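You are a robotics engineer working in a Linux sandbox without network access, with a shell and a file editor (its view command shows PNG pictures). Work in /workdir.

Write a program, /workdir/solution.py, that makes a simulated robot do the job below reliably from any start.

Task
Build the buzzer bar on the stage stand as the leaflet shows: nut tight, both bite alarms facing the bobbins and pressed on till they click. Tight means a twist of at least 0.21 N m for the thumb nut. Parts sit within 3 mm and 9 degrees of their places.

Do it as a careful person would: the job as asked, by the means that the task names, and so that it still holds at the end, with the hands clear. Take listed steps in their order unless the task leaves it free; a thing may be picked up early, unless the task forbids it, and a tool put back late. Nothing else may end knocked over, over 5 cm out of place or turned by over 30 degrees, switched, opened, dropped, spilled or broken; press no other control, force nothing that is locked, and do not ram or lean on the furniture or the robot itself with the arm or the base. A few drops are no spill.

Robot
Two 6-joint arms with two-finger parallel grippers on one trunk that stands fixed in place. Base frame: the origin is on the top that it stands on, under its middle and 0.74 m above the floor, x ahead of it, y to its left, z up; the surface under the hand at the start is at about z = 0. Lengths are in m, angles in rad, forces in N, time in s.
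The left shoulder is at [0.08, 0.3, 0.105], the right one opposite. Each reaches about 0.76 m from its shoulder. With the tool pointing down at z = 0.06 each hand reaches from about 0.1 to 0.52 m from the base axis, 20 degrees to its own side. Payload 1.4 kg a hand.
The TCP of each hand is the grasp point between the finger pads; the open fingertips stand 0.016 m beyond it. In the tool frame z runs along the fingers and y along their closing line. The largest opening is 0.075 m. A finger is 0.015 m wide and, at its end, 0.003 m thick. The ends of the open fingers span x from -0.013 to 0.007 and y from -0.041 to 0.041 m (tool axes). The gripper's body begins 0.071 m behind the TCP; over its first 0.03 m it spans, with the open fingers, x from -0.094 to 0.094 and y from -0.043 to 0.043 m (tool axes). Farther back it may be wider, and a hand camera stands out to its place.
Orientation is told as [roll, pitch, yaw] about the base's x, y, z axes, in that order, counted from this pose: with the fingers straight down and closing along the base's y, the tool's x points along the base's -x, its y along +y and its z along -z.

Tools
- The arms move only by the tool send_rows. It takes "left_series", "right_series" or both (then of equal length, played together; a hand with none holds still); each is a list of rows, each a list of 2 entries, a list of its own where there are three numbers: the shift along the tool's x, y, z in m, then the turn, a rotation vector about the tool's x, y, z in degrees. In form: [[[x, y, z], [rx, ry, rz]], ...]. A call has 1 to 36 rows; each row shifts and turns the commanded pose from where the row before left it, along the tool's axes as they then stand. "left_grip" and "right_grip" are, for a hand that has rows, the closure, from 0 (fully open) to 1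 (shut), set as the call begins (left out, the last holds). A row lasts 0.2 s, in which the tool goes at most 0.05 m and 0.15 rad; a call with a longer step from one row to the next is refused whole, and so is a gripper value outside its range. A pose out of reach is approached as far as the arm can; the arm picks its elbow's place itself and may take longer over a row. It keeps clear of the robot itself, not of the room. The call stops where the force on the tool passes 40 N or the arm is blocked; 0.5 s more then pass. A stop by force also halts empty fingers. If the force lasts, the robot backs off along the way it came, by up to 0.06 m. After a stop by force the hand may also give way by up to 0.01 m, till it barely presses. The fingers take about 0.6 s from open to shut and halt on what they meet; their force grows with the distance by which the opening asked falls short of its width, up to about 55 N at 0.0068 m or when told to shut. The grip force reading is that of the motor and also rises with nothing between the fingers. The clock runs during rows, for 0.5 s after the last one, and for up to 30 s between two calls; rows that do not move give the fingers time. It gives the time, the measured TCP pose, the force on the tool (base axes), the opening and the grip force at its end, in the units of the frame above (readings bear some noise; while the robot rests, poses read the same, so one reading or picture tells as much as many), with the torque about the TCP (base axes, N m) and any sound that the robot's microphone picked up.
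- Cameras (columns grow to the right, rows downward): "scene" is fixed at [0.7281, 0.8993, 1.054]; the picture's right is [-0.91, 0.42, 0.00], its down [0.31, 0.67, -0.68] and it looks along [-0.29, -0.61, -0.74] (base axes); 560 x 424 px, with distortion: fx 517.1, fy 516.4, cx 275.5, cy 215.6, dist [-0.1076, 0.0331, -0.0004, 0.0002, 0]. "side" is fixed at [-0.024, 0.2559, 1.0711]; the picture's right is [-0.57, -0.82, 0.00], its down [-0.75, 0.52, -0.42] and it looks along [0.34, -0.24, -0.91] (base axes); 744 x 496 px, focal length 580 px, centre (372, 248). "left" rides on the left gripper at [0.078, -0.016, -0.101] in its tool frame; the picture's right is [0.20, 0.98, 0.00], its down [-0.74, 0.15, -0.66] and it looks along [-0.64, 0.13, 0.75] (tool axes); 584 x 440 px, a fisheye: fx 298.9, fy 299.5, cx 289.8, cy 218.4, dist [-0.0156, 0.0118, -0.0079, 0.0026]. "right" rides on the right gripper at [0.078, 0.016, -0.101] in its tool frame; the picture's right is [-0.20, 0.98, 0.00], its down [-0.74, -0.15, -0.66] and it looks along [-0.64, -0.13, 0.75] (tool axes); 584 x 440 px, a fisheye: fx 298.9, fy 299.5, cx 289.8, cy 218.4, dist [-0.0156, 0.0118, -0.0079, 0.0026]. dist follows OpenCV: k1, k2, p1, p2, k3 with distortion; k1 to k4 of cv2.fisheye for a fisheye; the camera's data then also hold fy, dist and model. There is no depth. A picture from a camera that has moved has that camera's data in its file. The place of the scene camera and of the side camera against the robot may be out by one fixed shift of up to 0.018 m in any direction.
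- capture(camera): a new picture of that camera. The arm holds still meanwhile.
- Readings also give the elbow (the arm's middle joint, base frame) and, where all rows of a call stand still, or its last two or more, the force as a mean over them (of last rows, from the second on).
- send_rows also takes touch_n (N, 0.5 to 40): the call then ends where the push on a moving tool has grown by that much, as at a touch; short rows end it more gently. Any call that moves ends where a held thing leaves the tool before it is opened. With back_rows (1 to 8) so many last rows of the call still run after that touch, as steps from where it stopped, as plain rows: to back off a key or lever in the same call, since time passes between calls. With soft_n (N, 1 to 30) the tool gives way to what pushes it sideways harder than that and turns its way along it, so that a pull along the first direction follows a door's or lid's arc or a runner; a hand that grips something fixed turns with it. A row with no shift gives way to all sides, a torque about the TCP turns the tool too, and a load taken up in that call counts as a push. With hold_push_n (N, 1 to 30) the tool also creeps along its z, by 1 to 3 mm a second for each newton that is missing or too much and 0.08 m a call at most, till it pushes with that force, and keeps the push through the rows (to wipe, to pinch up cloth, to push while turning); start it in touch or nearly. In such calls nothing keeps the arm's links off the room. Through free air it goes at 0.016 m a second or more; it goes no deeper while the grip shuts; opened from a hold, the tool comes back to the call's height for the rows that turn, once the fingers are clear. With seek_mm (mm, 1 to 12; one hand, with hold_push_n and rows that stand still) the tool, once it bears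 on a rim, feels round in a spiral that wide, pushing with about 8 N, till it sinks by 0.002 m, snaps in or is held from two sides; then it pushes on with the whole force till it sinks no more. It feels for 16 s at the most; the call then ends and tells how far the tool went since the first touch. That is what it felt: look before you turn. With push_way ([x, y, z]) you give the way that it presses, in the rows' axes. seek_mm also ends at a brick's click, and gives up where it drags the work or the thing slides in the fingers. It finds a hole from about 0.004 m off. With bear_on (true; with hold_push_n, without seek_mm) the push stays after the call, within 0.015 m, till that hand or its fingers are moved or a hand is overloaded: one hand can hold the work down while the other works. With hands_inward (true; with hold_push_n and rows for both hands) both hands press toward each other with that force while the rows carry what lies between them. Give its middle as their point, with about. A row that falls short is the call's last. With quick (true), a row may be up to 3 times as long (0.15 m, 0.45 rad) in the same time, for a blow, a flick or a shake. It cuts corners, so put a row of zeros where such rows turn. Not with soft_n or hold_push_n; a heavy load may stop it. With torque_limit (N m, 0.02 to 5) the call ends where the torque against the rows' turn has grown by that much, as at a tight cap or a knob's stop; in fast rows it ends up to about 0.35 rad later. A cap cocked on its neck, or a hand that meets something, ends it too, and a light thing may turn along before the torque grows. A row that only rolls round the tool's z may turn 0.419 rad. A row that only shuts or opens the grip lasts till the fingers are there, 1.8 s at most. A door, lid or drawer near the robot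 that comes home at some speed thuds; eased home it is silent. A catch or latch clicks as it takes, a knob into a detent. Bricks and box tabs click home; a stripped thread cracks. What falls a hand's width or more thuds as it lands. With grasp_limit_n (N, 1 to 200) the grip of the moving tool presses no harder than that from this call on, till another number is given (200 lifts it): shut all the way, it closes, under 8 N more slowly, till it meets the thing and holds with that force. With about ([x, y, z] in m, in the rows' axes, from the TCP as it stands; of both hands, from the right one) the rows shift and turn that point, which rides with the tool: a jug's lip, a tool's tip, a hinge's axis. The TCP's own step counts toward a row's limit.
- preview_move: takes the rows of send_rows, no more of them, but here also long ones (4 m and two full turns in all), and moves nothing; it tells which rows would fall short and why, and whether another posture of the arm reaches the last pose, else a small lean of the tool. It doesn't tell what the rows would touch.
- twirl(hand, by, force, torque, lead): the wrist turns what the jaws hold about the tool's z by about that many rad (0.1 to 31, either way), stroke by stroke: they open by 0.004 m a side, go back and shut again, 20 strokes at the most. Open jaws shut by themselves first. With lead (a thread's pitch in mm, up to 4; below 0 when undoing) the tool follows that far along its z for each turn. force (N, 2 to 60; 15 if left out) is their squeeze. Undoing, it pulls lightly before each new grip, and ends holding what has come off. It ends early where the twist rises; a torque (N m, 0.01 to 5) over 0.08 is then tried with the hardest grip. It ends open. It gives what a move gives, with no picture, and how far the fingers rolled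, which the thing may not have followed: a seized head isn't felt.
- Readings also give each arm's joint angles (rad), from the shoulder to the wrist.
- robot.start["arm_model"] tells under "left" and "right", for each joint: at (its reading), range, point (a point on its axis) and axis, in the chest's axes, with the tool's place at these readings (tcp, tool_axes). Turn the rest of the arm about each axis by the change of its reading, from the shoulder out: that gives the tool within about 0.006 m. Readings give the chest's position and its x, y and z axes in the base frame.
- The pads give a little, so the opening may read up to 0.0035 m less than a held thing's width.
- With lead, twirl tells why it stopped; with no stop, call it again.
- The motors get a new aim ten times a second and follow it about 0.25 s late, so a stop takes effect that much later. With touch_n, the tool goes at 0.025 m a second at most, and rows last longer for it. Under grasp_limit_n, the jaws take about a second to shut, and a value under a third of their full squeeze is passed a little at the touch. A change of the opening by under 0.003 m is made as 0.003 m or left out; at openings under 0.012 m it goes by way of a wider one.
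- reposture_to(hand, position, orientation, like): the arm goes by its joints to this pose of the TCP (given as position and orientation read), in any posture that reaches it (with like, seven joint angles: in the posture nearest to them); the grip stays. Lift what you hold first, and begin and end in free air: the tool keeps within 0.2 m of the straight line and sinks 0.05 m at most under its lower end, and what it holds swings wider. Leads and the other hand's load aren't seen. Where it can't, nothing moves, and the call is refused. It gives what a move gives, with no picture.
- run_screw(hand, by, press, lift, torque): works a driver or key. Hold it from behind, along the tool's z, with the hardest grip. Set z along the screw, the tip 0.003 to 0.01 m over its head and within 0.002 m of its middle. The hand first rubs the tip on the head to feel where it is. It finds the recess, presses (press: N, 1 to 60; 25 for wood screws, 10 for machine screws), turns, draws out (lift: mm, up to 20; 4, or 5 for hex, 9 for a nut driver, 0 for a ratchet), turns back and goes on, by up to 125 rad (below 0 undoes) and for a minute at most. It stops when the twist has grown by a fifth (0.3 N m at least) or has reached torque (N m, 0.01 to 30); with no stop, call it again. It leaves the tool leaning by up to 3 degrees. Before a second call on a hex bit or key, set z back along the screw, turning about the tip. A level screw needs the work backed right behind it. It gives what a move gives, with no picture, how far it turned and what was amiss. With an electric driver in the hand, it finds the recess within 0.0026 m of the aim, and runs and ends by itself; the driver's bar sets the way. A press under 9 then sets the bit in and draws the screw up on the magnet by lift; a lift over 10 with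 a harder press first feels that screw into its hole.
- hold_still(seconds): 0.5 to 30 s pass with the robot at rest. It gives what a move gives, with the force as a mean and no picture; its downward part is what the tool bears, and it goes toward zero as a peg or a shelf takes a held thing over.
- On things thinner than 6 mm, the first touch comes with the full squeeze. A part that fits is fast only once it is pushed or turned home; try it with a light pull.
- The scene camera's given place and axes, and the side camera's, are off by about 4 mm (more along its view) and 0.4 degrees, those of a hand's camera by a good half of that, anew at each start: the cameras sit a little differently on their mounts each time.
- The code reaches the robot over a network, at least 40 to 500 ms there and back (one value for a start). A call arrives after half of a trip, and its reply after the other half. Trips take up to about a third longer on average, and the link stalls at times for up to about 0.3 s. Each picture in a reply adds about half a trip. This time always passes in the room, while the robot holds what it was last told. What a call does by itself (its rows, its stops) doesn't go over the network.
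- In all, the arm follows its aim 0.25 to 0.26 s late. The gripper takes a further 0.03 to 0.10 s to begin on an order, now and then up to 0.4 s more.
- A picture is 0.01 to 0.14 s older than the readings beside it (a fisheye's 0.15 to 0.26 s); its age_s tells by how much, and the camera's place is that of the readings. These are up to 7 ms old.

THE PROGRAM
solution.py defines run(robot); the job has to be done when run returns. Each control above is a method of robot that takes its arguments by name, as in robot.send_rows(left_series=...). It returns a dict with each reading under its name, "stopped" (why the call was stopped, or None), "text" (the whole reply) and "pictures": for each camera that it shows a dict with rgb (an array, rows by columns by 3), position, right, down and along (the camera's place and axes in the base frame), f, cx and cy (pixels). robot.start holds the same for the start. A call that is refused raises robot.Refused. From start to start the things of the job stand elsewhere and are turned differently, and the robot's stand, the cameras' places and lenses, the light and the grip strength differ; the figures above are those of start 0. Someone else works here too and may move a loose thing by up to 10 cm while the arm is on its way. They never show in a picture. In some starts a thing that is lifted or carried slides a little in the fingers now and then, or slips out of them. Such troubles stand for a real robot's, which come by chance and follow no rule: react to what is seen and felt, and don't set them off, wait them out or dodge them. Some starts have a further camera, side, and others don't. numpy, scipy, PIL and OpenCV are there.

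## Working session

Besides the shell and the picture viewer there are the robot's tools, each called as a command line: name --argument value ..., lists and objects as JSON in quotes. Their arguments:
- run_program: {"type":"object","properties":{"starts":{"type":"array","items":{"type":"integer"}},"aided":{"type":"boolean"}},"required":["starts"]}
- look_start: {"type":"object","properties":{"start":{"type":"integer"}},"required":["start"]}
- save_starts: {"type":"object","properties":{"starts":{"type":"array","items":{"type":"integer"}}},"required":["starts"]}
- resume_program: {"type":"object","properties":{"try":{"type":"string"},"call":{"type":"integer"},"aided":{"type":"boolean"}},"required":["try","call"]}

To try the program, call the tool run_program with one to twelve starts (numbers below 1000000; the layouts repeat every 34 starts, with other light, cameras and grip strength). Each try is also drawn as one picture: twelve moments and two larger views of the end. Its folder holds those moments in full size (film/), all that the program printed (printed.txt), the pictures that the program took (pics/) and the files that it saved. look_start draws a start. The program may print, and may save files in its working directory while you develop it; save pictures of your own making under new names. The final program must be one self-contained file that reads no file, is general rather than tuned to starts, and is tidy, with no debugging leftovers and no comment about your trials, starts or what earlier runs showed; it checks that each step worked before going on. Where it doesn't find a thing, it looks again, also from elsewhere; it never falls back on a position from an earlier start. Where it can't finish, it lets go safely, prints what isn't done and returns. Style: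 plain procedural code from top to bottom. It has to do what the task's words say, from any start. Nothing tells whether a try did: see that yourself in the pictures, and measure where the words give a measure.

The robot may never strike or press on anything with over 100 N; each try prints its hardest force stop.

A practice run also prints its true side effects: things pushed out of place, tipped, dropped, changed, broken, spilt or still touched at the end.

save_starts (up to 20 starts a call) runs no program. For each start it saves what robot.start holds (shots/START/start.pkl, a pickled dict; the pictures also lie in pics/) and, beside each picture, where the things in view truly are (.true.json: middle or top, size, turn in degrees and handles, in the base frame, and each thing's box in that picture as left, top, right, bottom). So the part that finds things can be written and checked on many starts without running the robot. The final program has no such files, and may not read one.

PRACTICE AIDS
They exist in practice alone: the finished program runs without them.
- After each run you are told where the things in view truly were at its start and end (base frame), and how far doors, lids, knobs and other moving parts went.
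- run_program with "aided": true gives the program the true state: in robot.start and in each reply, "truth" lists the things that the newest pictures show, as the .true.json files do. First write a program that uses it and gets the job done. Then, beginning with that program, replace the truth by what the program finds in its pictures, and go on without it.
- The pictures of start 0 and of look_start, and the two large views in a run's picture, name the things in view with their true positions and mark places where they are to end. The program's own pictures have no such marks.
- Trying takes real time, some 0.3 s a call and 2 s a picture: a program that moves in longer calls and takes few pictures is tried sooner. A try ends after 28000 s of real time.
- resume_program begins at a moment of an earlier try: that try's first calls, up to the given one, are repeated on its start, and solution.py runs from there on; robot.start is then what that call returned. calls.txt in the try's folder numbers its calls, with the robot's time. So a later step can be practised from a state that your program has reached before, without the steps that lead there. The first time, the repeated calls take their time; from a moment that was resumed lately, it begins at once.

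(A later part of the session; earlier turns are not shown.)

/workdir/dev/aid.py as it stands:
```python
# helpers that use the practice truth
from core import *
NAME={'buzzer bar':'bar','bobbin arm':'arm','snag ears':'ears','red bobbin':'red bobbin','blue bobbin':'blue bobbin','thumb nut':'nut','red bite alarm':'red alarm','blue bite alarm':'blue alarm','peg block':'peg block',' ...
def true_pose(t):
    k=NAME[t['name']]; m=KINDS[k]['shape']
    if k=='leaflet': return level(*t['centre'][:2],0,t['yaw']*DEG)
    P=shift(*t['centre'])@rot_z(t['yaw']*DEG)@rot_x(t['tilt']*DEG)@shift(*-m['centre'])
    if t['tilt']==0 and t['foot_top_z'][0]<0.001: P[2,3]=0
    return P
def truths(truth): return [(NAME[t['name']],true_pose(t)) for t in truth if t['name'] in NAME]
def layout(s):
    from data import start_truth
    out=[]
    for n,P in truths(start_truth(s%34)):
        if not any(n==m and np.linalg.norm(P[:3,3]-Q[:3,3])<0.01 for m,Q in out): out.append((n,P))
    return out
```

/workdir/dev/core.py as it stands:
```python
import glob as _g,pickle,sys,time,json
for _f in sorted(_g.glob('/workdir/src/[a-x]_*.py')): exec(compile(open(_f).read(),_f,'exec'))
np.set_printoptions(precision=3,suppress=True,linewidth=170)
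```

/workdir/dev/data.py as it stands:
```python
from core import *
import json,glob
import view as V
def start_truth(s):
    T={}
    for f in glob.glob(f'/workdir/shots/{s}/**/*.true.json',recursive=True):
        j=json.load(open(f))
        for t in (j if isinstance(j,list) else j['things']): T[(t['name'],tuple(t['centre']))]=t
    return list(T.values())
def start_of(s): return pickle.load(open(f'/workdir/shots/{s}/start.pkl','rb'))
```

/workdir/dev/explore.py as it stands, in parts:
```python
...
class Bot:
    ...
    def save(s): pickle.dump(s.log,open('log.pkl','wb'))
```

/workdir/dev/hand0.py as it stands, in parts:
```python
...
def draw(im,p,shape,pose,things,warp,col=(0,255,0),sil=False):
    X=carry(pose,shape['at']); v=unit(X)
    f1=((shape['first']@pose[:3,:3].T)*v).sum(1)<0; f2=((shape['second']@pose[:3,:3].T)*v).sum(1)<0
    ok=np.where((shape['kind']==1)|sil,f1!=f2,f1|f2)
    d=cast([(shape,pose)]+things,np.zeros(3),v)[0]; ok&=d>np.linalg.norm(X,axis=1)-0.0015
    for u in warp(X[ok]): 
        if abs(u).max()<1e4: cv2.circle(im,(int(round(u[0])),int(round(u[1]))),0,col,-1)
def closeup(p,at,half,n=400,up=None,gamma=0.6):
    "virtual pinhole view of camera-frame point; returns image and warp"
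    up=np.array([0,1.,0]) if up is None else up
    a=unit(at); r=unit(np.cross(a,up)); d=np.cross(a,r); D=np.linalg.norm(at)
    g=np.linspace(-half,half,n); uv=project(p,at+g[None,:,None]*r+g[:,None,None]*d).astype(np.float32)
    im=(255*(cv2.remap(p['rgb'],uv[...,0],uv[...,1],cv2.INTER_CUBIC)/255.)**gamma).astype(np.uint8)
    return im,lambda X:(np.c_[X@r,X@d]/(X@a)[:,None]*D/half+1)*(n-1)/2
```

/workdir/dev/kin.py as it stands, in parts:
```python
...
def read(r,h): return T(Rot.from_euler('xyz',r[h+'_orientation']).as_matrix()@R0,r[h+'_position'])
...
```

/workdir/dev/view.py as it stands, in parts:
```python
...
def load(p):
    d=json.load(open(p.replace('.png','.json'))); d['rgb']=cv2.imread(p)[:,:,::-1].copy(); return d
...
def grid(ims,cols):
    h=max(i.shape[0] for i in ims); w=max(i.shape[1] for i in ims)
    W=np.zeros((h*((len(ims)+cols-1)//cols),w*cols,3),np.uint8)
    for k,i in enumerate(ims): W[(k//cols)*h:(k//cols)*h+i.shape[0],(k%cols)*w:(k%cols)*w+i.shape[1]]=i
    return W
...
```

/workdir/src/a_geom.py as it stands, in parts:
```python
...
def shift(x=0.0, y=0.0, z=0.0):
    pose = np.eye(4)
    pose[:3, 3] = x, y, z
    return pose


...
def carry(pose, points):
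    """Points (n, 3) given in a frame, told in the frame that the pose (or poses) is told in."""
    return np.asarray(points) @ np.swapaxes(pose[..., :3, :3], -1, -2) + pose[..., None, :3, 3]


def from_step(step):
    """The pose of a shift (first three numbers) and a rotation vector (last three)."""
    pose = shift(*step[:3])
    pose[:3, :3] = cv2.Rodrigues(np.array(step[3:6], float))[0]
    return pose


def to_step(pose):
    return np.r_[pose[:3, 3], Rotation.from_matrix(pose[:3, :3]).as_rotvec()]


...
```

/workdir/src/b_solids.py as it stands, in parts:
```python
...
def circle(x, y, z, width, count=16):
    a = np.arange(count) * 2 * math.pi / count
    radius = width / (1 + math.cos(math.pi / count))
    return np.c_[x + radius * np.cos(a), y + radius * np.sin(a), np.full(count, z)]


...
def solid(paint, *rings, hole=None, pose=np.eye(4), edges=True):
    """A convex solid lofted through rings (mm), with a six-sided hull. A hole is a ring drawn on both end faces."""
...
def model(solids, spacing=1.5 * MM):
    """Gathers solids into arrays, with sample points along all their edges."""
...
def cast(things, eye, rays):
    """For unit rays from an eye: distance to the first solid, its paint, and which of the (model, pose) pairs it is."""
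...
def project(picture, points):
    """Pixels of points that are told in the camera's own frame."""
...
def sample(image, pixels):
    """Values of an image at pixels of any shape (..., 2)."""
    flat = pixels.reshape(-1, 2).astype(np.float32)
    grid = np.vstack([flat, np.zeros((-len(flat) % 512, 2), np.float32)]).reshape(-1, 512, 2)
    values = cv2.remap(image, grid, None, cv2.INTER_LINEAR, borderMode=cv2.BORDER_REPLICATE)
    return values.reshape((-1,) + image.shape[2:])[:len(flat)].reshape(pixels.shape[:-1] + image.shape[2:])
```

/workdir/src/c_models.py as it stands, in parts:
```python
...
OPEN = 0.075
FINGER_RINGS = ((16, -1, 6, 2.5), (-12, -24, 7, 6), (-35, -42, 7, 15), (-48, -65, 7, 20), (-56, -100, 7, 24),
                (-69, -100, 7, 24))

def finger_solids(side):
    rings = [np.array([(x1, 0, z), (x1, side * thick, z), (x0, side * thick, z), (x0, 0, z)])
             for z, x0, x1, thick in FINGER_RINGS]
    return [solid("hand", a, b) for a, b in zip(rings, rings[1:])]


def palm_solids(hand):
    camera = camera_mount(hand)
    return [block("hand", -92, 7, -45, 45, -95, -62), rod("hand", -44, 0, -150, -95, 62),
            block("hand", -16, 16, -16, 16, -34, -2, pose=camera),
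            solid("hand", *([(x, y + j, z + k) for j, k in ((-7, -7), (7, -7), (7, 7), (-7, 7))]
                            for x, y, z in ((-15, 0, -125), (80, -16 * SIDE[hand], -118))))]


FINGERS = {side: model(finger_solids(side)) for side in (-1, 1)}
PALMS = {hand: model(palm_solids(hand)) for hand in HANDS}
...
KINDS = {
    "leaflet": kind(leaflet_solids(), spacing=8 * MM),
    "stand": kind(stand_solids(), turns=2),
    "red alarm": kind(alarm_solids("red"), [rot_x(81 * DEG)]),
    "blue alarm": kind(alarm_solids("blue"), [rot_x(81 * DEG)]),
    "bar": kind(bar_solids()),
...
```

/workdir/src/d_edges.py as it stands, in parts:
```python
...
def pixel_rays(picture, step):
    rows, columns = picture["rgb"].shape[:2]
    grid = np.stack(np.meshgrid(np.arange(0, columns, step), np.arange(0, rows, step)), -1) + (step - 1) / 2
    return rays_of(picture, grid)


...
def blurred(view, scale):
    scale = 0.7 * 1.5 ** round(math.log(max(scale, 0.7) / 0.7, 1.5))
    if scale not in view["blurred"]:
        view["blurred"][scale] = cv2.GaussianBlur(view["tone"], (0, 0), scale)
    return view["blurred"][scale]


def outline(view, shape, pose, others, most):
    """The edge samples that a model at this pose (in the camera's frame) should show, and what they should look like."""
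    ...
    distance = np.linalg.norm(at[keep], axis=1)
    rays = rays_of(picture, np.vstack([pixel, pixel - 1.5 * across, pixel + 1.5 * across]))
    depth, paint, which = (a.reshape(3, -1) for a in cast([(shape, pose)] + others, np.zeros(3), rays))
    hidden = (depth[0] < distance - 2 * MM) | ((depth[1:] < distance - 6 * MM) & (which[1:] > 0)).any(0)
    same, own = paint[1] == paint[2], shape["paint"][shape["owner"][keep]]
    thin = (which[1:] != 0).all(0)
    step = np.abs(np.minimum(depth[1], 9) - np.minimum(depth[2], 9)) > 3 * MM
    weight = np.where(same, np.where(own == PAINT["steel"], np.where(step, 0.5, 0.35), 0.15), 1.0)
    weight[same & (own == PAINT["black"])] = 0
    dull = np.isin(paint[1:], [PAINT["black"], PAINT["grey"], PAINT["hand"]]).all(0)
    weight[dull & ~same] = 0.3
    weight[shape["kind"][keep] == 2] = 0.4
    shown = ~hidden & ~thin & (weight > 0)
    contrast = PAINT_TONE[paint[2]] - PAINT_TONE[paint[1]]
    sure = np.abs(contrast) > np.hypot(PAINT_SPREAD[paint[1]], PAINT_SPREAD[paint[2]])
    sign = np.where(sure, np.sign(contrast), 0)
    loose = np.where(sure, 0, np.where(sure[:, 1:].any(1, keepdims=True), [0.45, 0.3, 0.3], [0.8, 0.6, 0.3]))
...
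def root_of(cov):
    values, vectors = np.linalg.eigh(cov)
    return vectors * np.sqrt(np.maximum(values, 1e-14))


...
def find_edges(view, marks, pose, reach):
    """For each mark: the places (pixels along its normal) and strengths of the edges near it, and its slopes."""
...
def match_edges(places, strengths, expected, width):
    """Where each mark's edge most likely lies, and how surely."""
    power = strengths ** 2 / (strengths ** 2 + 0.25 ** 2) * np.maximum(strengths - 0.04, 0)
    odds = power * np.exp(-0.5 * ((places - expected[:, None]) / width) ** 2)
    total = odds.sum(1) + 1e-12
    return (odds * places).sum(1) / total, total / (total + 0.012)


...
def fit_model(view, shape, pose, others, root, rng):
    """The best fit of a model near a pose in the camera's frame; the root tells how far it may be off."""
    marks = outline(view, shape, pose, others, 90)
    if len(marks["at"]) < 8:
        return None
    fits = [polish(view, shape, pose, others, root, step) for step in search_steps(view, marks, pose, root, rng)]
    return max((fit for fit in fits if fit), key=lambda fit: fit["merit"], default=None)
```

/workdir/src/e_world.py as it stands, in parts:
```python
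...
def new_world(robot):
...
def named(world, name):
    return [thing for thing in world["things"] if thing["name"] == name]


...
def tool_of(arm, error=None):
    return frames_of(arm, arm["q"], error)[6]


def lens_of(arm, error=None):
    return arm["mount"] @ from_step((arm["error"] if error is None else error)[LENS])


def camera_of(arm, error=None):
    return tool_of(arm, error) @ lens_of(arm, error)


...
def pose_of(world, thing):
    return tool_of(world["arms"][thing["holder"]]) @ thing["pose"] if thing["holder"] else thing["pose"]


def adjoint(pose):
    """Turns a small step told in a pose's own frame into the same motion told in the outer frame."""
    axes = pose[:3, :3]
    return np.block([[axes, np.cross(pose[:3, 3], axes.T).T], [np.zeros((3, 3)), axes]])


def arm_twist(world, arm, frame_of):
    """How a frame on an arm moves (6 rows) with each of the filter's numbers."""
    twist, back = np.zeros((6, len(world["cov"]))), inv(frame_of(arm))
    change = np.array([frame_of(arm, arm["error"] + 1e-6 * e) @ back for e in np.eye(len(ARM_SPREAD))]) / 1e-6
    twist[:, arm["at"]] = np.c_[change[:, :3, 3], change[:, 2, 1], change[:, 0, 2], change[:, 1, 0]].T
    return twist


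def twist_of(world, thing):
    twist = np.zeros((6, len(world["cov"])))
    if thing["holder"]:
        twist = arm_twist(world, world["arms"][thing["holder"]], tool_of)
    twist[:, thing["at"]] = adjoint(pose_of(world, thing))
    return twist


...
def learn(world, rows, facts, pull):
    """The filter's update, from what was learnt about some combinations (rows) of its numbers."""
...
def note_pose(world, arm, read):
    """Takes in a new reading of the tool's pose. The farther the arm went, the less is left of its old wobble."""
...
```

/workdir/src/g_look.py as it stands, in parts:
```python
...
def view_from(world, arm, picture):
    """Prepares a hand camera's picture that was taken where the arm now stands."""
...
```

View /workdir/pics/a.png

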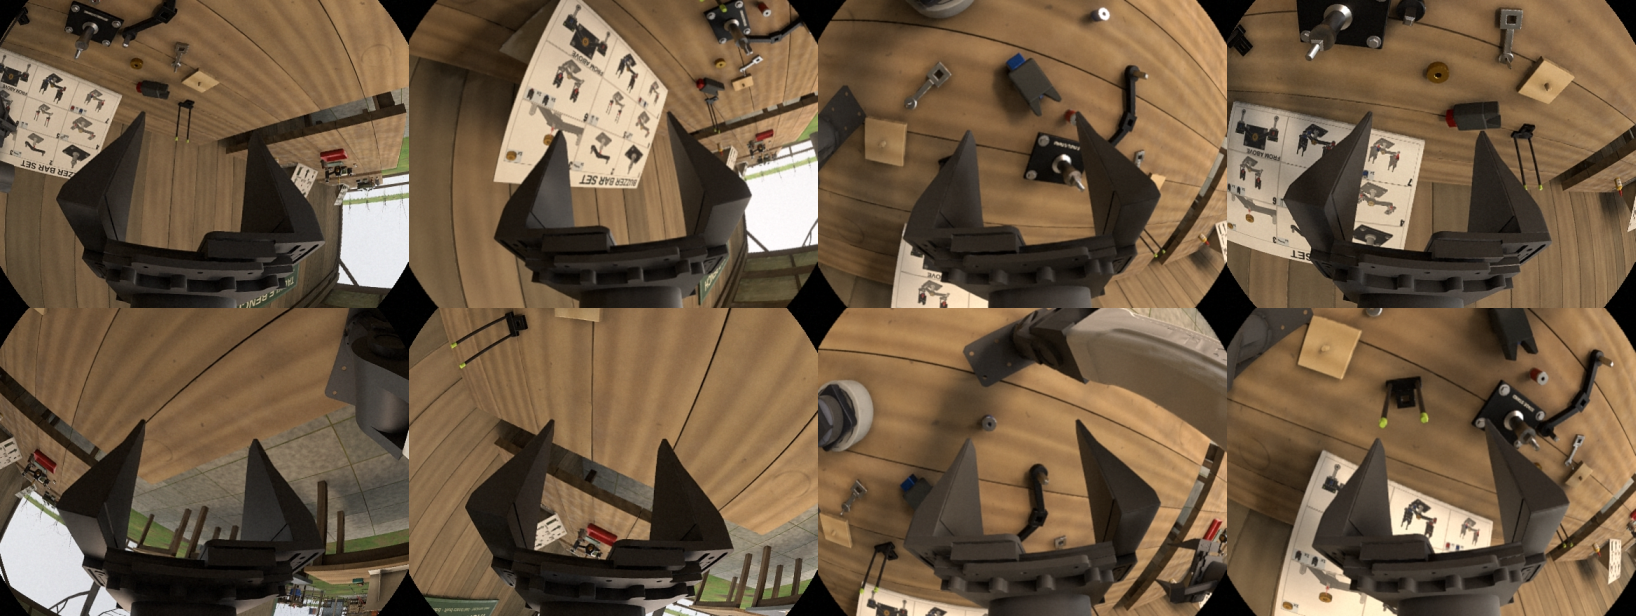

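```bash
cd /workdir; cat > src/h_track.py <<'E'


# ---------------------------------------------------------------- keeping track of things that are known

def others_before(world, camera, thing):
    return [(other["shape"], inv(camera) @ pose_of(world, other)) for other in world["things"]
            if other["sure"] and other is not thing]


def showing(world, view, thing):
    """Which share of a thing lies in the free part of a picture, and how large it looks (pixels)."""
    at = carry(inv(camera_of(view["arm"])) @ pose_of(world, thing), thing["shape"]["at"][::7])
    pixels = project(view["picture"], at)
    free = sample(view["free"], pixels) > np.linalg.norm(at, axis=1)
    return free.mean(), np.ptp(pixels[free], axis=0).max() if free.any() else 0.0


def sight(world, view, thing):
    """Fits a thing's model to a picture, as far from where it is thought to be as the filter allows."""
    camera, pose = camera_of(view["arm"]), pose_of(world, thing)
    local = inv(camera) @ pose
    frame = shift(*pose[:3, 3]) @ shift(*-camera[:3, 3]) @ camera
    rows = adjoint(inv(frame)) @ (twist_of(world, thing) - view["twist"])
    middle = carry(local, [thing["shape"]["centre"]])[0]
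    pixel = np.linalg.norm(middle) / view["picture"]["f"]
    slack = 0.7 * pixel / (2 * thing["shape"]["size"])
    noise = np.diag([0.3 * pixel] * 3 + [slack] * 3) ** 2
    noise[:3, :3] += slack ** 2 * np.outer(middle, middle)
    noise = adjoint(shift(*middle - local[:3, 3])) @ noise @ adjoint(shift(*middle - local[:3, 3])).T
    root = root_of(rows @ world["cov"] @ rows.T + noise)
    others = others_before(world, camera, thing)
    fit = fit_model(view, thing["shape"], local, others, root, world["rng"])
    if fit:
        whiten = np.linalg.inv(root)
        soften = np.linalg.inv(3 * np.eye(6) + fit["facts"] @ whiten @ noise @ whiten.T)
        fit.update(lesson=(whiten @ rows, soften @ fit["facts"], soften @ fit["pull"]), others=others)
    return fit


def check_fingers(world, view):
    """Finds how the camera sits on the hand, from where it sees the open fingers."""
    arm = view["arm"]
    tips = model([solid("hand", *(ring + [0, side * arm["opening"] / 2 / MM, 0] for ring in finger_rings(side)[k:k + 2]))
                  for side in (-1, 1) for k in (0, 1)])
    local = inv(lens_of(arm))
    rows = np.zeros((6, len(world["cov"])))
    rows[:, arm["at"]][:, LENS] = -adjoint(shift(*-local[:3, 3]))
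    root = root_of(rows @ world["cov"] @ rows.T)
    fit = fit_model(dict(view, free=np.full_like(view["free"], 9)), tips, local, [], root, world["rng"])
    return fit
E
python - <<'E'
s=open('/workdir/src/c_models.py').read()
s=s.replace('''def finger_solids(side):
    rings = [np.array([(x1, 0, z), (x1, side * thick, z), (x0, side * thick, z), (x0, 0, z)])
             for z, x0, x1, thick in FINGER_RINGS]
    return [solid("hand", a, b) for a, b in zip(rings, rings[1:])]
''','''def finger_rings(side):
    return [np.array([(x1, 0, z), (x1, side * thick, z), (x0, side * thick, z), (x0, 0, z)])
            for z, x0, x1, thick in FINGER_RINGS]


def finger_solids(side):
    return [solid("hand", a, b) for a, b in zip(finger_rings(side), finger_rings(side)[1:])]
''')
open('/workdir/src/c_models.py','w').write(s)
E
cd dev; cat > t8.py <<'E'
from data import *
from hand0 import closeup,draw
import types
ims=[]
for s in (111,104,107,112):
    st,log=pickle.load(open(f'/workdir/runs/007_start{s}/survey.pkl','rb'))
    for h in HANDS:
        out=[]
        for l in [l for l in log if l['hand']==h][:5]:
            world=new_world(types.SimpleNamespace(start=st)); arm=world['arms'][h]
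            v=view_from(world,arm,l['pic']); f=check_fingers(world,v); out.append(to_step(lens_of(arm)@f['pose']))
        out=np.array(out)*([1e3]*3+[1/DEG]*3); print(s,h,round(f['share'],2),out.mean(0),out.std(0))
        if s==111:
          for side in(-1,1):
            im,w=closeup(l['pic'],carry(f['pose'],[[-.01,side*0.04,-0.008]])[0],0.035,400,np.array([0,1.,0]),0.5)
            draw(im,l['pic'],model(finger_solids(side),0.001),f['pose']@shift(0,side*0.0375,0),[],w); ims.append(im)
V.save(V.grid(ims,4))
E
python t8.py
```

```text
111 left 0.57 [-0.087 -2.751  5.119  0.509 -0.433  0.575] [0.044 0.111 0.274 0.124 0.121 0.179]
111 right 0.56 [-1.475  1.856  7.703 -0.197 -0.274 -0.482] [0.081 0.153 0.249 0.087 0.169 0.294]
104 left 0.59 [ 1.977 -2.153 -1.249  0.374 -0.423  0.555] [0.05  0.081 0.261 0.076 0.158 0.2  ]
104 right 0.57 [-0.967  0.868  2.88  -0.376 -0.126 -0.485] [0.114 0.085 0.511 0.186 0.209 0.328]
107 left 0.5 [-0.796 -3.013  2.742  0.247 -0.574  0.503] [0.026 0.093 0.272 0.126 0.126 0.151]
107 right 0.47 [ 0.77   0.476  1.396 -0.006 -0.389 -0.553] [0.089 0.026 0.328 0.154 0.115 0.106]
112 left 0.57 [ 2.085 -1.368  1.318  0.022 -0.254  0.482] [0.119 0.083 0.386 0.087 0.152 0.129]
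112 right 0.55 [-0.262  2.173  4.162 -0.256 -0.695 -0.926] [0.121 0.045 0.194 0.018 0.189 0.034]
```

View /workdir/pics/a.png

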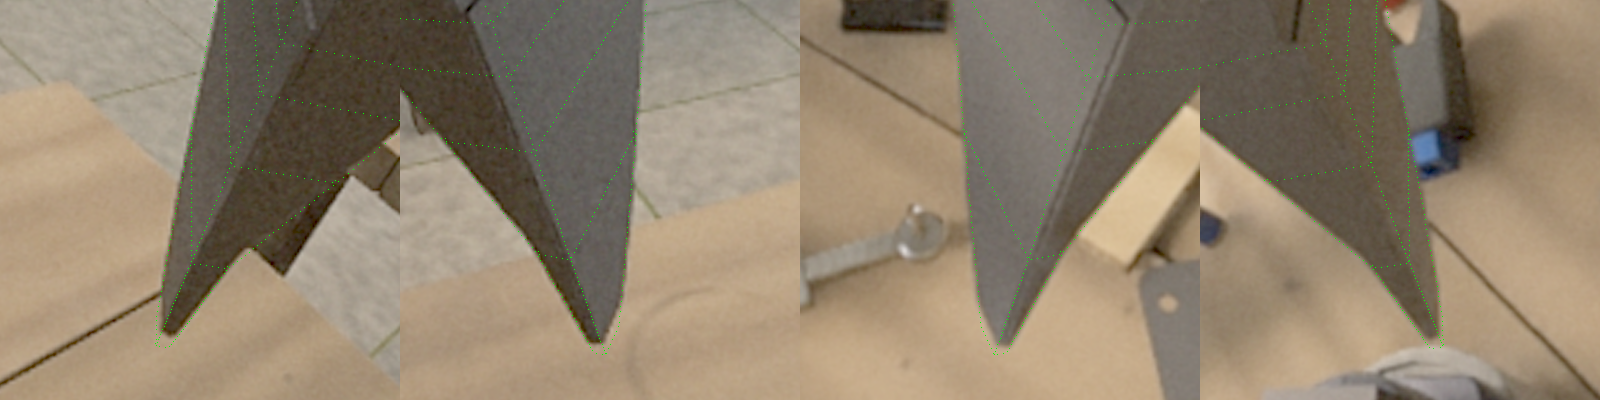

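```bash
cd /workdir; sed -i 's/weight\[same & (own == PAINT\["black"\])\] = 0/weight[same \& np.isin(own, [PAINT["black"], PAINT["hand"]])] = 0/' src/d_edges.py
cd dev; cat > fing.py <<'E'
from data import *
from hand0 import closeup,draw
import types
views=[]
for f in sorted(glob.glob('/workdir/runs/007_start*/survey.pkl')):
    st,log=pickle.load(open(f,'rb'))
    for h in HANDS:
        world=new_world(types.SimpleNamespace(start=st)); arm=world['arms'][h]; vs=[]
        for l in [l for l in log if l['hand']==h][:4]:
            v=view_from(world,arm,l['pic']); blurred(v,0.7); v['free']=np.full_like(v['free'],9); vs.append(v)
        fit=check_fingers(world,vs[1]); views.append(dict(vs=vs,K=arm['mount'],e=to_step(inv(arm['mount'])@inv(fit['pose']))*0.5,h=h))
        for v in vs: v['blurred']={0.7:v['blurred'][0.7]}; v['tone']=v['blurred'][0.7]
R0=np.array([(16,-1,5.5,2.5),(9,-9,6.5,3.3),(-12,-24,7,6),(-35,-42,7,15)],float); R=R0.copy()
sd=np.array([(0.01,4,1,1),(4,4,0.3,1),(4,5,0.3,2),(0.1,6,0.3,3)]).ravel()
def build(R):
    return model([solid('hand',*[np.array([(x1,s*37.5,z),(x1,s*(37.5+t),z),(x0,s*(37.5+t),z),(x0,s*37.5,z)]) for z,x0,x1,t in R[k:k+2]]) for s in(-1,1) for k in range(3)],0.001)
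sp=np.r_[[2*MM]*3,[0.3*DEG]*3]
for it in range(16):
    m=build(R); D=np.stack([(build(R+1e-5*e.reshape(R.shape))['at']-m['at'])/1e-5 for e in np.eye(R.size)],-1)
    N=6*len(views)+R.size; A=np.zeros((N,N));B=np.zeros(N); sh=[]
    for i,w in enumerate(views):
        X=inv(w['K']@from_step(w['e'])); ix=np.r_[6*i:6*i+6,6*len(views):N]
        for v in w['vs']:
            mk=outline(v,m,X,[],400); pl,stg,sl,seen=find_edges(v,mk,X,6); r,sure=match_edges(pl,stg,np.zeros(len(pl)),max(0.8,3-0.3*it))
            ww=mk['weight']*np.minimum(mk['span'],10); sh.append(ww@sure/ww.sum()); ww=ww*sure/10/0.6**2
            J=np.c_[sl@-adjoint(shift(*-X[:3,3])),np.einsum('ni,nik->nk',sl[:,:3]@X[:3,:3],D[mk['index']])]
            A[np.ix_(ix,ix)]+=J.T@(J*ww[:,None]);B[ix]+=J.T@(ww*r)
        A[ix[:6],ix[:6]]+=1/sp**2;B[ix[:6]]-=w['e']/sp**2
    ix=np.arange(6*len(views),N);A[ix,ix]+=1/sd**2;B[ix]-=(R-R0).ravel()/sd**2
    d=np.linalg.solve(A,B)
    for i,w in enumerate(views): w['e']+=d[6*i:6*i+6]
    R+=d[ix].reshape(R.shape)
print(np.mean(sh),np.min(sh));print(R.round(1))
for h in HANDS:
    E=np.array([w['e'] for w in views if w['h']==h])*([1e3]*3+[1/DEG]*3);print(h,E.mean(0),E.std(0))
ims=[]
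for w in views[:2]+views[10:12]:
  for side in(-1,1):
    X=inv(w['K']@from_step(w['e']));p=w['vs'][1]['picture']
    im,wp=closeup(p,carry(X,[[-.003,side*0.04,0.002]])[0],0.022,380,np.array([0,1.,0]),0.5); draw(im,p,build(R),X,[],wp); ims.append(im)
V.save(V.grid(ims,4))
E
python fing.py
```

```text
Traceback (most recent call last):
  File "/workdir/dev/fing.py", line 19, in <module>
    m=build(R); D=np.stack([(build(R+1e-5*e.reshape(R.shape))['at']-m['at'])/1e-5 for e in np.eye(R.size)],-1)
                             ~~~~~~~~~~~~~~~~~~~~~~~~~~~~~~~~~~~~~~^~~~~~~~
ValueError: operands could not be broadcast together with shapes (1220,3) (1216,3) 
```

View /workdir/pics/a.png

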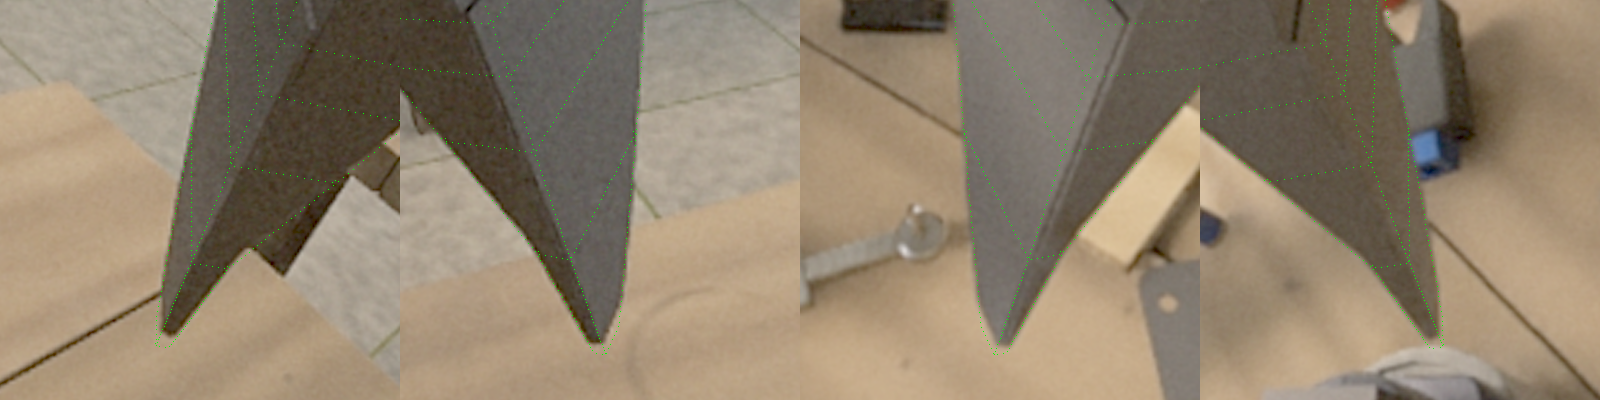

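```bash
cd /workdir/dev; sed -i 's/for k in range(3)\],0.001)/for k in range(3)],0.0010371)/' fing.py; python fing.py
```

```text
0.671247340517948 0.5599388893588342
[[ 16.    5.7   5.9  -0.3]
 [ 16.6  -6.    5.6   3.2]
 [ -4.2 -22.5   5.9   5.6]
 [-36.  -43.2   9.6  13.4]]
left [ 1.514  0.341  1.914  0.226 -0.219 -0.249] [1.073 1.069 2.765 0.166 0.145 0.13 ]
right [-1.273  0.59   1.688  0.207  0.481  0.273] [1.174 1.117 2.805 0.171 0.193 0.124]
```

View /workdir/pics/a.png

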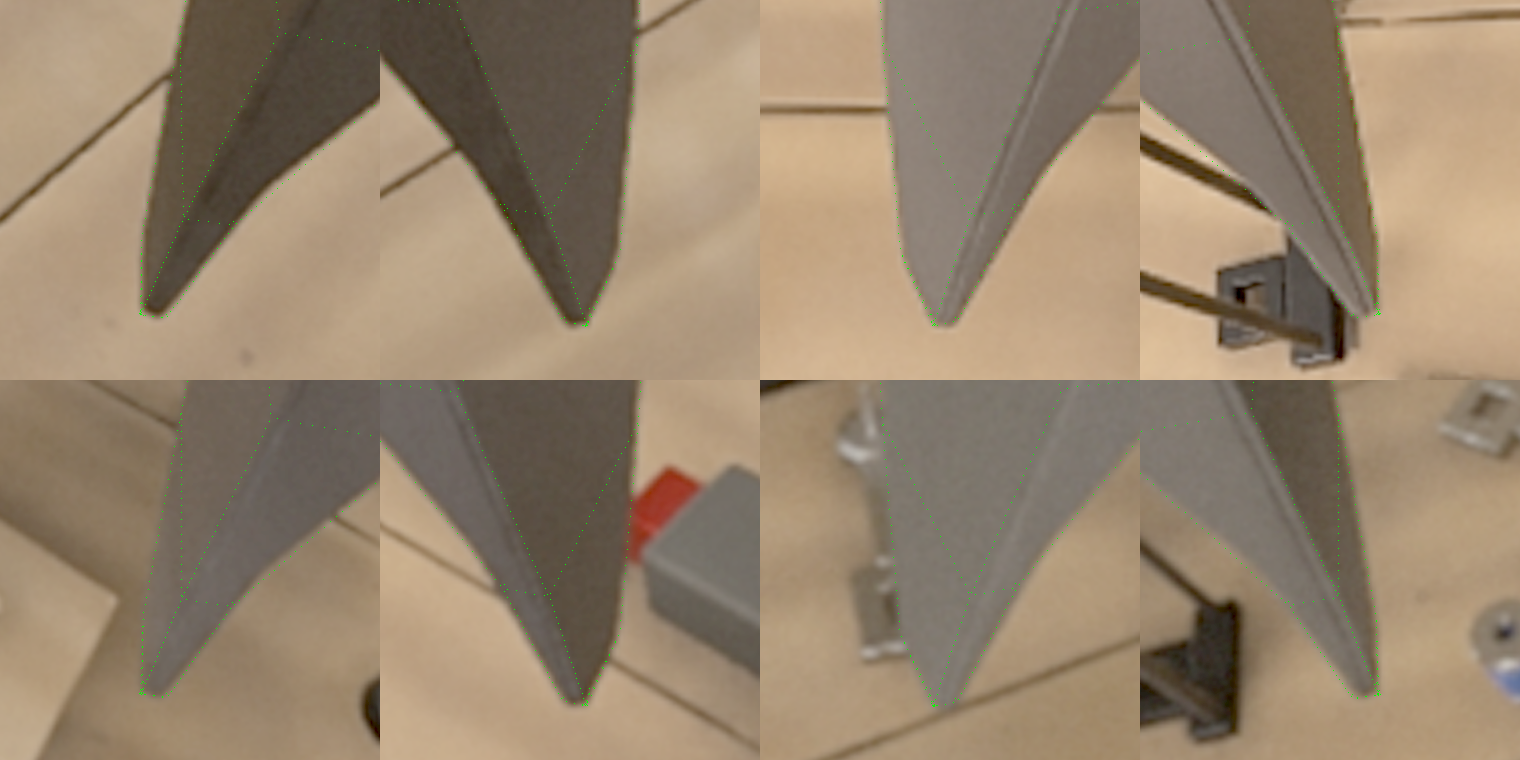

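```bash
cd /workdir/dev; python - <<'E'
s=open('fing.py').read()
s=s.replace("R0=np.array([(16,-1,5.5,2.5),(9,-9,6.5,3.3),(-12,-24,7,6),(-35,-42,7,15)],float)","R0=np.array([(16,-6,6,3,0),(-4,-22,6.5,5.6,0),(-35,-42,8,13,0)],float)")
s=s.replace("sd=np.array([(0.01,4,1,1),(4,4,0.3,1),(4,5,0.3,2),(0.1,6,0.3,3)])","sd=np.array([(0.01,4,2,1,.3),(4,5,2,2,.3),(0.1,6,2,3,.3)])")
s=s.replace("np.array([(x1,s*37.5,z),(x1,s*(37.5+t),z),(x0,s*(37.5+t),z),(x0,s*37.5,z)]) for z,x0,x1,t in","np.array([(x1,s*(37.5+y),z),(x1,s*(37.5+t),z),(x0,s*(37.5+t),z),(x0,s*(37.5+y),z)]) for z,x0,x1,t,y in").replace("range(3)],0.00103","range(2)],0.00103").replace('range(16)','range(20)')
open('fing.py','w').write(s)
E
python fing.py
```

```text
0.641892076181974 0.5271686146142
[[ 16.   -5.7   4.9   4.2   0.8]
 [  3.8 -16.    1.    7.9   0.4]
 [-34.3 -53.4   5.9  16.9   3.5]]
left [ 0.032  0.488 -1.149 -0.278  0.248  0.163] [1.133 1.085 2.902 0.217 0.196 0.12 ]
right [ 0.103  0.753 -1.431 -0.305  0.064 -0.151] [1.344 1.188 2.924 0.285 0.26  0.138]
```

```bash
cd /workdir/dev; python - <<'E'
s=open('fing.py').read()
s=s.replace("R0=np.array([(16,-6,6,3,0),(-4,-22,6.5,5.6,0),(-35,-42,8,13,0)],float)","R0=np.array([(16,-6,5.7,3.2,.3),(-4.2,-22.5,5.9,5.6,.3),(-30,-39,8.5,12,.3)],float)")
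s=s.replace("sd=np.array([(0.01,4,2,1,.3),(4,5,2,2,.3),(0.1,6,2,3,.3)])","sd=np.array([(0.01,4,2,1,.01),(1,5,.3,2,.01),(0.01,6,.3,3,.01)])").replace('max(0.8,3-0.3*it)','max(0.8,2-0.2*it)').replace("@inv(fit['pose']))*0.5","@inv(fit['pose']))")
open('fing.py','w').write(s)
s=open('../src/c_models.py').read()
s=s.replace("((16, -1, 6, 2.5), (-12, -24, 7, 6), (-35, -42, 7, 15),","((16, -6, 5.7, 3.2), (-4.2, -22.5, 5.9, 5.6), (-35, -43, 9, 13.4),")
open('../src/c_models.py','w').write(s)
E
python fing.py
```

```text
0.6002795970562294 0.46124532991176914
[[ 16.   -5.2   5.4   3.6   0.3]
 [  3.7 -16.3   4.7   5.3   0.3]
 [-30.  -38.7   9.7  10.6   0.3]]
left [ 1.561  0.267  0.131 -0.102 -0.261 -0.354] [1.053 1.138 2.716 0.12  0.119 0.12 ]
right [-1.022  0.589 -0.062 -0.081  0.406  0.392] [1.098 1.197 2.718 0.11  0.178 0.133]
```

View /workdir/pics/a.png

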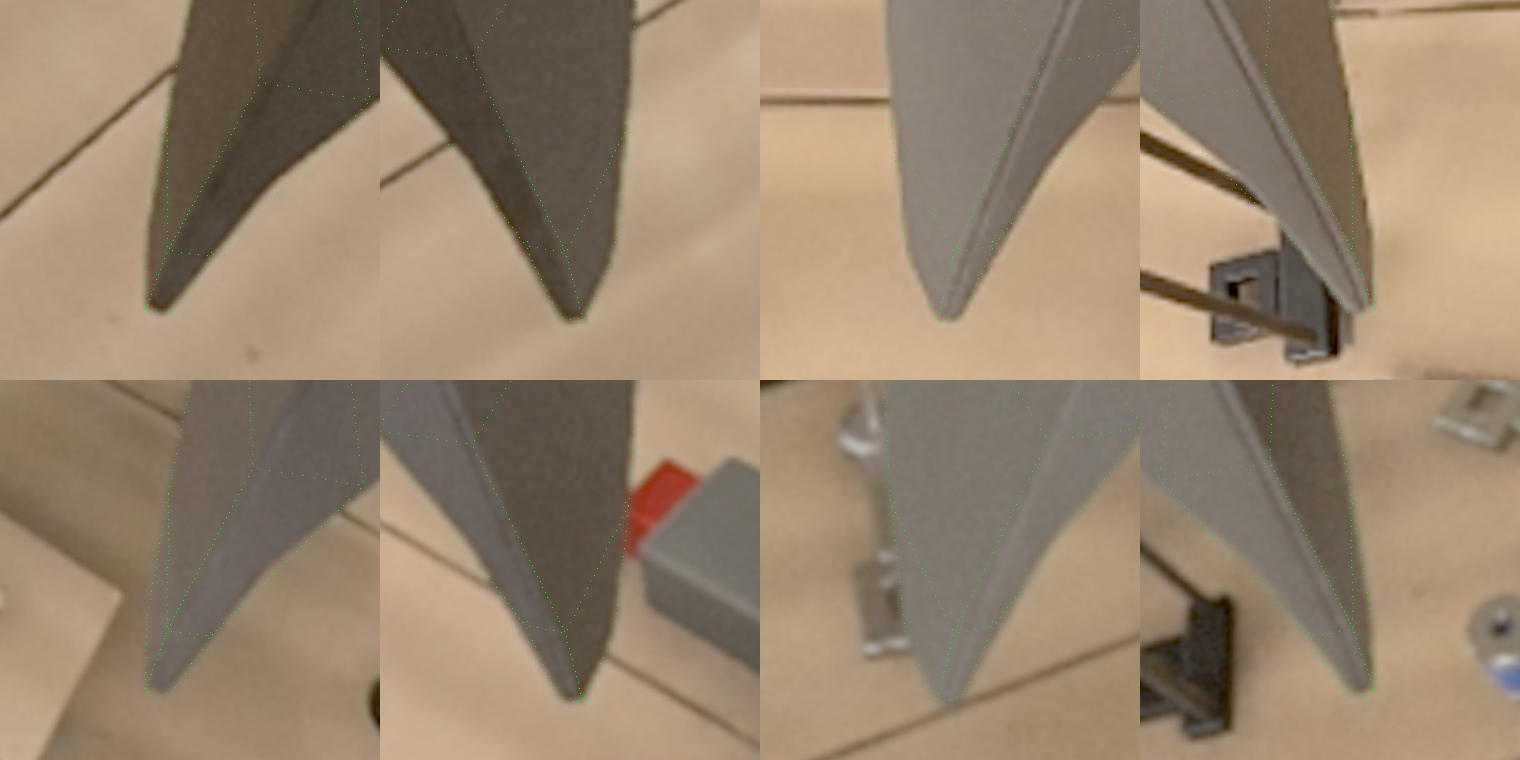

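```bash
cd /workdir; python - <<'E'
s=open('src/c_models.py').read()
a=s.index('FINGER_RINGS = ('); b=s.index('def palm_solids')
s=s[:a]+'''# Cuts through a finger: z, the span in x, and the thickness. The first set encloses it, the second traces its tip.
FINGER_CUTS = ((16, -7, 6.5, 3.4), (-4, -23, 7, 6.5), (-35, -46, 9, 15), (-48, -66, 9, 20), (-56, -100, 9, 24),
               (-69, -100, 9, 24))
TIP_CUTS = ((16, -5.2, 5.4, 3.3), (3.7, -16.3, 4.7, 5.0), (-30, -38.7, 9.7, 10.3))


def finger_solids(cuts, side, inner=0.0):
    rings = [[(x1, side * inner, z), (x1, side * (inner + thick), z), (x0, side * (inner + thick), z), (x0, side * inner, z)]
             for z, x0, x1, thick in cuts]
    return [solid("hand", a, b) for a, b in zip(rings, rings[1:])]


'''+s[b:]
s=s.replace('FINGERS = {side: model(finger_solids(side)) for side in (-1, 1)}','FINGERS = {side: model(finger_solids(FINGER_CUTS, side)) for side in (-1, 1)}\nOPEN_TIPS = model(finger_solids(TIP_CUTS, -1, 37.8) + finger_solids(TIP_CUTS, 1, 37.8))')
open('src/c_models.py','w').write(s)
E
cat > src/h_track.py <<'E'


# ---------------------------------------------------------------- keeping track of things that are known

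def others_before(world, camera, thing):
    return [(other["shape"], inv(camera) @ pose_of(world, other)) for other in world["things"]
            if other["sure"] and other is not thing]


def showing(world, view, thing):
    """Which share of a thing lies in the free part of a picture, and how large it looks (pixels)."""
    at = carry(inv(camera_of(view["arm"])) @ pose_of(world, thing), thing["shape"]["at"][::7])
    pixels = project(view["picture"], at)
    free = sample(view["free"], pixels) > np.linalg.norm(at, axis=1)
    return free.mean(), np.ptp(pixels[free], axis=0).max() if free.any() else 0.0


def measure(world, view, shape, pose, twist, others, slack=0.0):
    """Fits a model to a picture, as far from its pose as the filter allows, and prepares the filter's lesson."""
    camera = camera_of(view["arm"])
    local = inv(camera) @ pose
    rows = adjoint(inv(camera @ shift(*local[:3, 3]))) @ (twist - view["twist"])
    middle = carry(local, [shape["centre"]])[0]
    pixel = np.linalg.norm(middle) / view["picture"]["f"]
    blur = 0.35 * pixel / shape["size"]
    noise = np.diag([0.3 * pixel] * 3 + [blur + slack] * 3) ** 2
    noise[:3, :3] += blur ** 2 * np.outer(middle, middle)
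    lever = adjoint(shift(*middle - local[:3, 3]))
    noise = lever @ noise @ lever.T
    root = root_of(rows @ world["cov"] @ rows.T + noise)
    fit = fit_model(view, shape, local, others, root, world["rng"])
    if fit:
        whiten = np.linalg.inv(root)
        soften = np.linalg.inv(3 * np.eye(6) + fit["facts"] @ whiten @ noise @ whiten.T)
        fit.update(lesson=(whiten @ rows, soften @ fit["facts"], soften @ fit["pull"]), others=others)
    return fit


def sight(world, view, thing):
    others = others_before(world, camera_of(view["arm"]), thing)
    return measure(world, view, thing["shape"], pose_of(world, thing), twist_of(world, thing), others)


def check_fingers(world, view):
    """Learns how the camera sits on the hand, from where it sees the open fingers."""
    arm = view["arm"]
    whole = dict(view, free=np.full_like(view["free"], 9))
    fit = measure(world, whole, OPEN_TIPS, tool_of(arm), arm_twist(world, arm, tool_of), [], 1.0 * DEG)
    if fit and fit["share"] > 0.4:
        learn(world, *fit["lesson"])
    return fit
E
cd dev; cat > replay.py <<'E'
from aid import *
from data import *
import types
def surveys():
    for f in sorted(glob.glob('/workdir/runs/007_start*/survey.pkl')):
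        s=int(f.split('start')[1].split('/')[0])
        if len(sys.argv)>1 and sys.argv[1].isdigit() and str(s) not in sys.argv[1:]: continue
        st,log=pickle.load(open(f,'rb')); yield s,new_world(types.SimpleNamespace(start=st)),log
def view_of(world,l):
    for h,R in l['reads'].items():
        if h!=l['hand']: note_pose(world,world['arms'][h],R)
    return view_from(world,world['arms'][l['hand']],l['pic'])
def overlay(world,v,k=1.0,things=None):
    im=cv2.resize(v['picture']['rgb'],None,fx=k,fy=k,interpolation=cv2.INTER_CUBIC); C=camera_of(v['arm'])
    for t in things or world['things']:
        if t['pose'] is None: continue
        X=inv(C)@pose_of(world,t)
        if showing(world,v,t)[0]==0: continue
        mk=outline(v,t['shape'],X,[],300)
        for u in (project(v['picture'],carry(X,mk['at']))+.5)*k: cv2.circle(im,(int(u[0]),int(u[1])),0,(0,255,0) if t['sure'] else (255,0,255),-1)
    return im
E
cat > stats.py <<'E'
from replay import *
out=[];SH=[]
for s,world,log in surveys():
    for n,P in layout(s):
        t=[t for t in named(world,n) if t['pose'] is None][0]
        put(world,t,P,np.r_[[.0005]*3,[.01]*3] if 'alarm' not in n else np.r_[[.0015]*3,[.04]*3],P)
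    for rep in range(2):
      for i,l in enumerate(log):
        v=view_of(world,l)
        if rep==0: check_fingers(world,v)
        T=[t for t in world['things'] if t['pose'] is not None]
        for t in sorted(T,key=lambda t:-np.prod(showing(world,v,t))*(0.3 if t['name'] in('arm','peg block') else 1)):
            a,b=showing(world,v,t)
            if a<0.4: continue
            f=sight(world,v,t)
            if f and f['share']>0.55: learn(world,*f['lesson'])
            if f and rep: SH.append((t['name'],f['share'],f['length'],b))
        if rep:
            C=camera_of(v['arm']); rays=pixel_rays(v['picture'],1)[::2,::2].reshape(-1,3)@C[:3,:3].T
            d,p,w=cast([(t['shape'],t['pose']) for t in T],C[:3,3],rays)
            g=C[:3,3]+rays*(C[2,3]/np.maximum(-rays[:,2],1e-3))[:,None]
            ok=(v['free'][::2,::2].ravel()>1)&np.where(w>=0,d<0.5,np.linalg.norm(g[:,:2]-[0.36,0.08],axis=1)<0.3)
            kind=np.array([list(KINDS).index(t['name']) for t in T]+[-1])[w]
            out.append((s,i,v['tone'][::2,::2].astype(np.float16),p.reshape(220,-1).astype(np.int8),ok.reshape(220,-1),kind.reshape(220,-1).astype(np.int8)))
    for h,a in world['arms'].items(): print(s,h,(a['error'][OFFSET]/DEG).round(1),(a['error'][BASE]*([1e3]*3+[1/DEG]*3)).round(1),(a['error'][TOOL]*([1e3]*3+[1/DEG]*3)).round(1),(a['error'][SAG]/DEG).round(1)[1:5])
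pickle.dump(out,open('stats.pkl','wb'))
for k in KINDS:
    x=np.array([r[1:] for r in SH if r[0]==k])
    if len(x): print(k,len(x),np.percentile(x[:,0],[5,25,50,75]).round(2),np.percentile(x[:,1],[5,50]).round())
E
time python stats.py
```

```text
104 left [-0.   0.3  0.4  1.1  0.5 -2.4] [ 5.8  2.5 -2.7 -0.1 -0.6 -0. ] [-0.8  0.2 -1.3 -0.2  0.  -0.1] [-0.1  0.1  0.2 -0.3]
104 right [ 0.   1.5 -1.1  1.4  1.1  1.8] [ 1.3 -1.7 -4.5  0.1 -1.   0. ] [ 0.6  0.1 -0.9  0.2  0.   0.1] [ 0.2 -0.1  0.2 -0.1]
105 left [ 0.  -0.   0.1  0.5  0.6 -0.2] [-2.3  1.9 -1.4 -0.  -0.   0. ] [ 0.  0.  0.  0. -0. -0.] [0. 0. 0. 0.]
105 right [ 0.   0.9 -0.6 -0.5  0.1  1.6] [-4.6 -1.7 -3.6 -0.1 -1.  -0. ] [ 0.3  1.9 -0.9  0.1 -0.  -0. ] [ 0.3  0.   0.2 -0.6]
107 left [-0.   0.7  0.1 -3.1 -0.7  1.7] [-13.3  -2.4  -1.5  -0.1  -1.   -0. ] [ 1.4 -0.1 -0.7 -0.1  0.   0.1] [ 0.   0.  -0.4 -0.3]
107 right [ 0.3  1.3 -1.   3.1  2.4  1.1] [ 8.4 -0.3 -5.7 -0.1 -1.4  0.2] [ 1.2 -0.2 -0.2  0.1  0.   0.1] [-0.   0.   0.1 -0.9]
111 left [-0.1 -0.  -0.   0.3 -2.8  1.5] [-1.9 -4.6  1.3  0.2 -0.1 -0.1] [-0.  -0.1 -0.  -0.1  0.   0.1] [ 0. -0.  0. -0.]
111 right [-0.  -0.2 -0.1 -0.   1.1  0.5] [-5.5  4.4  1.6 -0.1 -0.1 -0. ] [ 0.   0.1 -0.1  0.  -0.   0. ] [ 0. -0. -0.  0.]
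112 left [ 0.1  0.5 -0.2 -0.5  1.6  0.5] [-3.2  3.9 -1.9  0.1 -0.6  0.1] [-0.2 -0.3 -0.9 -0.1  0.   0. ] [-0.   0.  -0.1 -0.3]
112 right [-0.1  0.4  0.2  3.  -2.5  1.5] [ 7.8 -5.3  1.6  0.2  0.2 -0.1] [-0.1 -0.1  0.  -0.1  0.1  0.1] [-0.  0.  0.  0.]
114 left [-0.2  0.5 -0.3  1.5 -0.6 -0.9] [ 5.2  3.2 -4.5  0.6 -0.5 -0.2] [ 0.1  0.2 -0.8 -0.2 -0.1 -0. ] [ 0.  -0.   0.4 -0.2]
114 right [ 0.3 -0.6  0.9 -2.1  1.3  1.4] [-5.5  2.7 -2.8 -0.2 -0.6  0.2] [-0.9 -0.2 -1.6  0.2 -0.1  0.1] [ 0.4  0.1  0.  -0.4]
115 left [ 0.7 -0.7  0.2  2.5  2.4 -5.9] [10.1  6.  -3.4  0.3 -0.4  0.6] [ 1.5 -1.1 -0.  -0.1  0.  -0.2] [-0.1  0.   0.1 -0.1]
115 right [-0.   0.2 -0.1 -1.3  0.4  0.4] [-5.8  1.  -2.  -0.5 -0.5 -0. ] [ 1.3 -0.1 -0.9  0.2 -0.1  0. ] [ 0.2  0.   0.1 -0.6]
116 left [-0.3 -0.3  0.2 -1.  -1.9 -0.8] [-3.9 -1.2 -1.7 -0.1 -0.1 -0.2] [ 0.  -0.5 -0.3 -0.3  0.  -0. ] [0.2 0.1 0.1 0.1]
116 right [ 0.3  0.5 -1.5  2.7  0.6 -1.7] [ 6.7  0.9 -8.8  0.  -0.2  0.2] [ 0.8  0.2 -1.7  0.2 -0.1 -0.1] [ 0.3 -0.1  0.5 -0.5]
129 left [-0.3 -0.3 -0.  -0.9 -1.9  3.1] [-10.   -6.2  -3.3   0.3  -0.2  -0.2] [ 0.1 -0.1  0.  -0.1 -0.   0.1] [ 0. -0. -0. -0.]
129 right [ 0.   0.6 -0.3 -2.8  0.6  1.3] [-14.7   0.9  -4.   -0.2  -1.    0. ] [ 0.3  0.2 -2.   0.1 -0.1  0. ] [ 0.1  0.   0.  -0.6]
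132 left [ 0.1  0.4  0.2 -0.3  1.  -1.1] [-2.7  2.4 -1.9  0.3 -1.   0.1] [-0.7 -0.2  0.1 -0.  -0.  -0. ] [-0.  0.  0.  0.]
132 right [ 0.3  0.3 -0.5  1.9  1.1  3.8] [ 5.2 -2.1 -7.  -0.1 -0.9  0.2] [ 0.6  1.2 -0.5  0.3  0.   0.1] [ 0.5 -0.   0.1 -0.4]
133 left [ 0.4  0.5 -0.6 -0.9  0.4  0.7] [-8.3 -3.4 -5.7 -0.2 -1.2  0.3] [-1.5  3.1 -0.9 -0.2  0.4 -0.1] [ 0.2  0.  -0.2 -1. ]
133 right [ 0.1 -0.2 -0.1 -0.2  0.7 -0.8] [-5.4  3.2  1.1 -0.1 -0.1  0.1] [ 0.   0.1 -0.1  0.  -0.  -0. ] [ 0. -0. -0. -0.]
134 left [-0.   0.4  0.2  2.  -0.1  3.5] [ 9.  -3.1 -3.7  0.3 -0.9  0. ] [-0.4  0.3 -0.9 -0.2  0.1  0.1] [ 0.3  0.1  0.1 -0.5]
134 right [-0.   1.1 -1.4 -0.5  0.2  2.4] [-10.6  -2.6  -4.4   0.5  -0.2  -0. ] [-1.9  0.5 -1.5  0.1 -0.1  0.1] [ 0.4 -0.1  0.5 -0.5]
leaflet 34 [0.96 0.97 0.97 0.98] [324. 558.]
red alarm 53 [0.67 0.78 0.81 0.87] [135. 243.]
blue alarm 35 [0.56 0.69 0.75 0.81] [118. 267.]
bar 40 [0.71 0.76 0.8  0.84] [232. 457.]
peg block 89 [0.55 0.7  0.76 0.84] [ 59. 175.]
ears 77 [0.83 0.89 0.91 0.92] [178. 391.]
nut 38 [0.83 0.9  0.92 0.93] [42. 77.]
red bobbin 40 [0.71 0.79 0.84 0.87] [ 72. 140.]
blue bobbin 39 [0.62 0.73 0.77 0.81] [ 56. 144.]
arm 86 [0.44 0.55 0.63 0.75] [ 94. 186.]
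real	0m43.862s
user	1m8.314s
sys	0m1.779s
```

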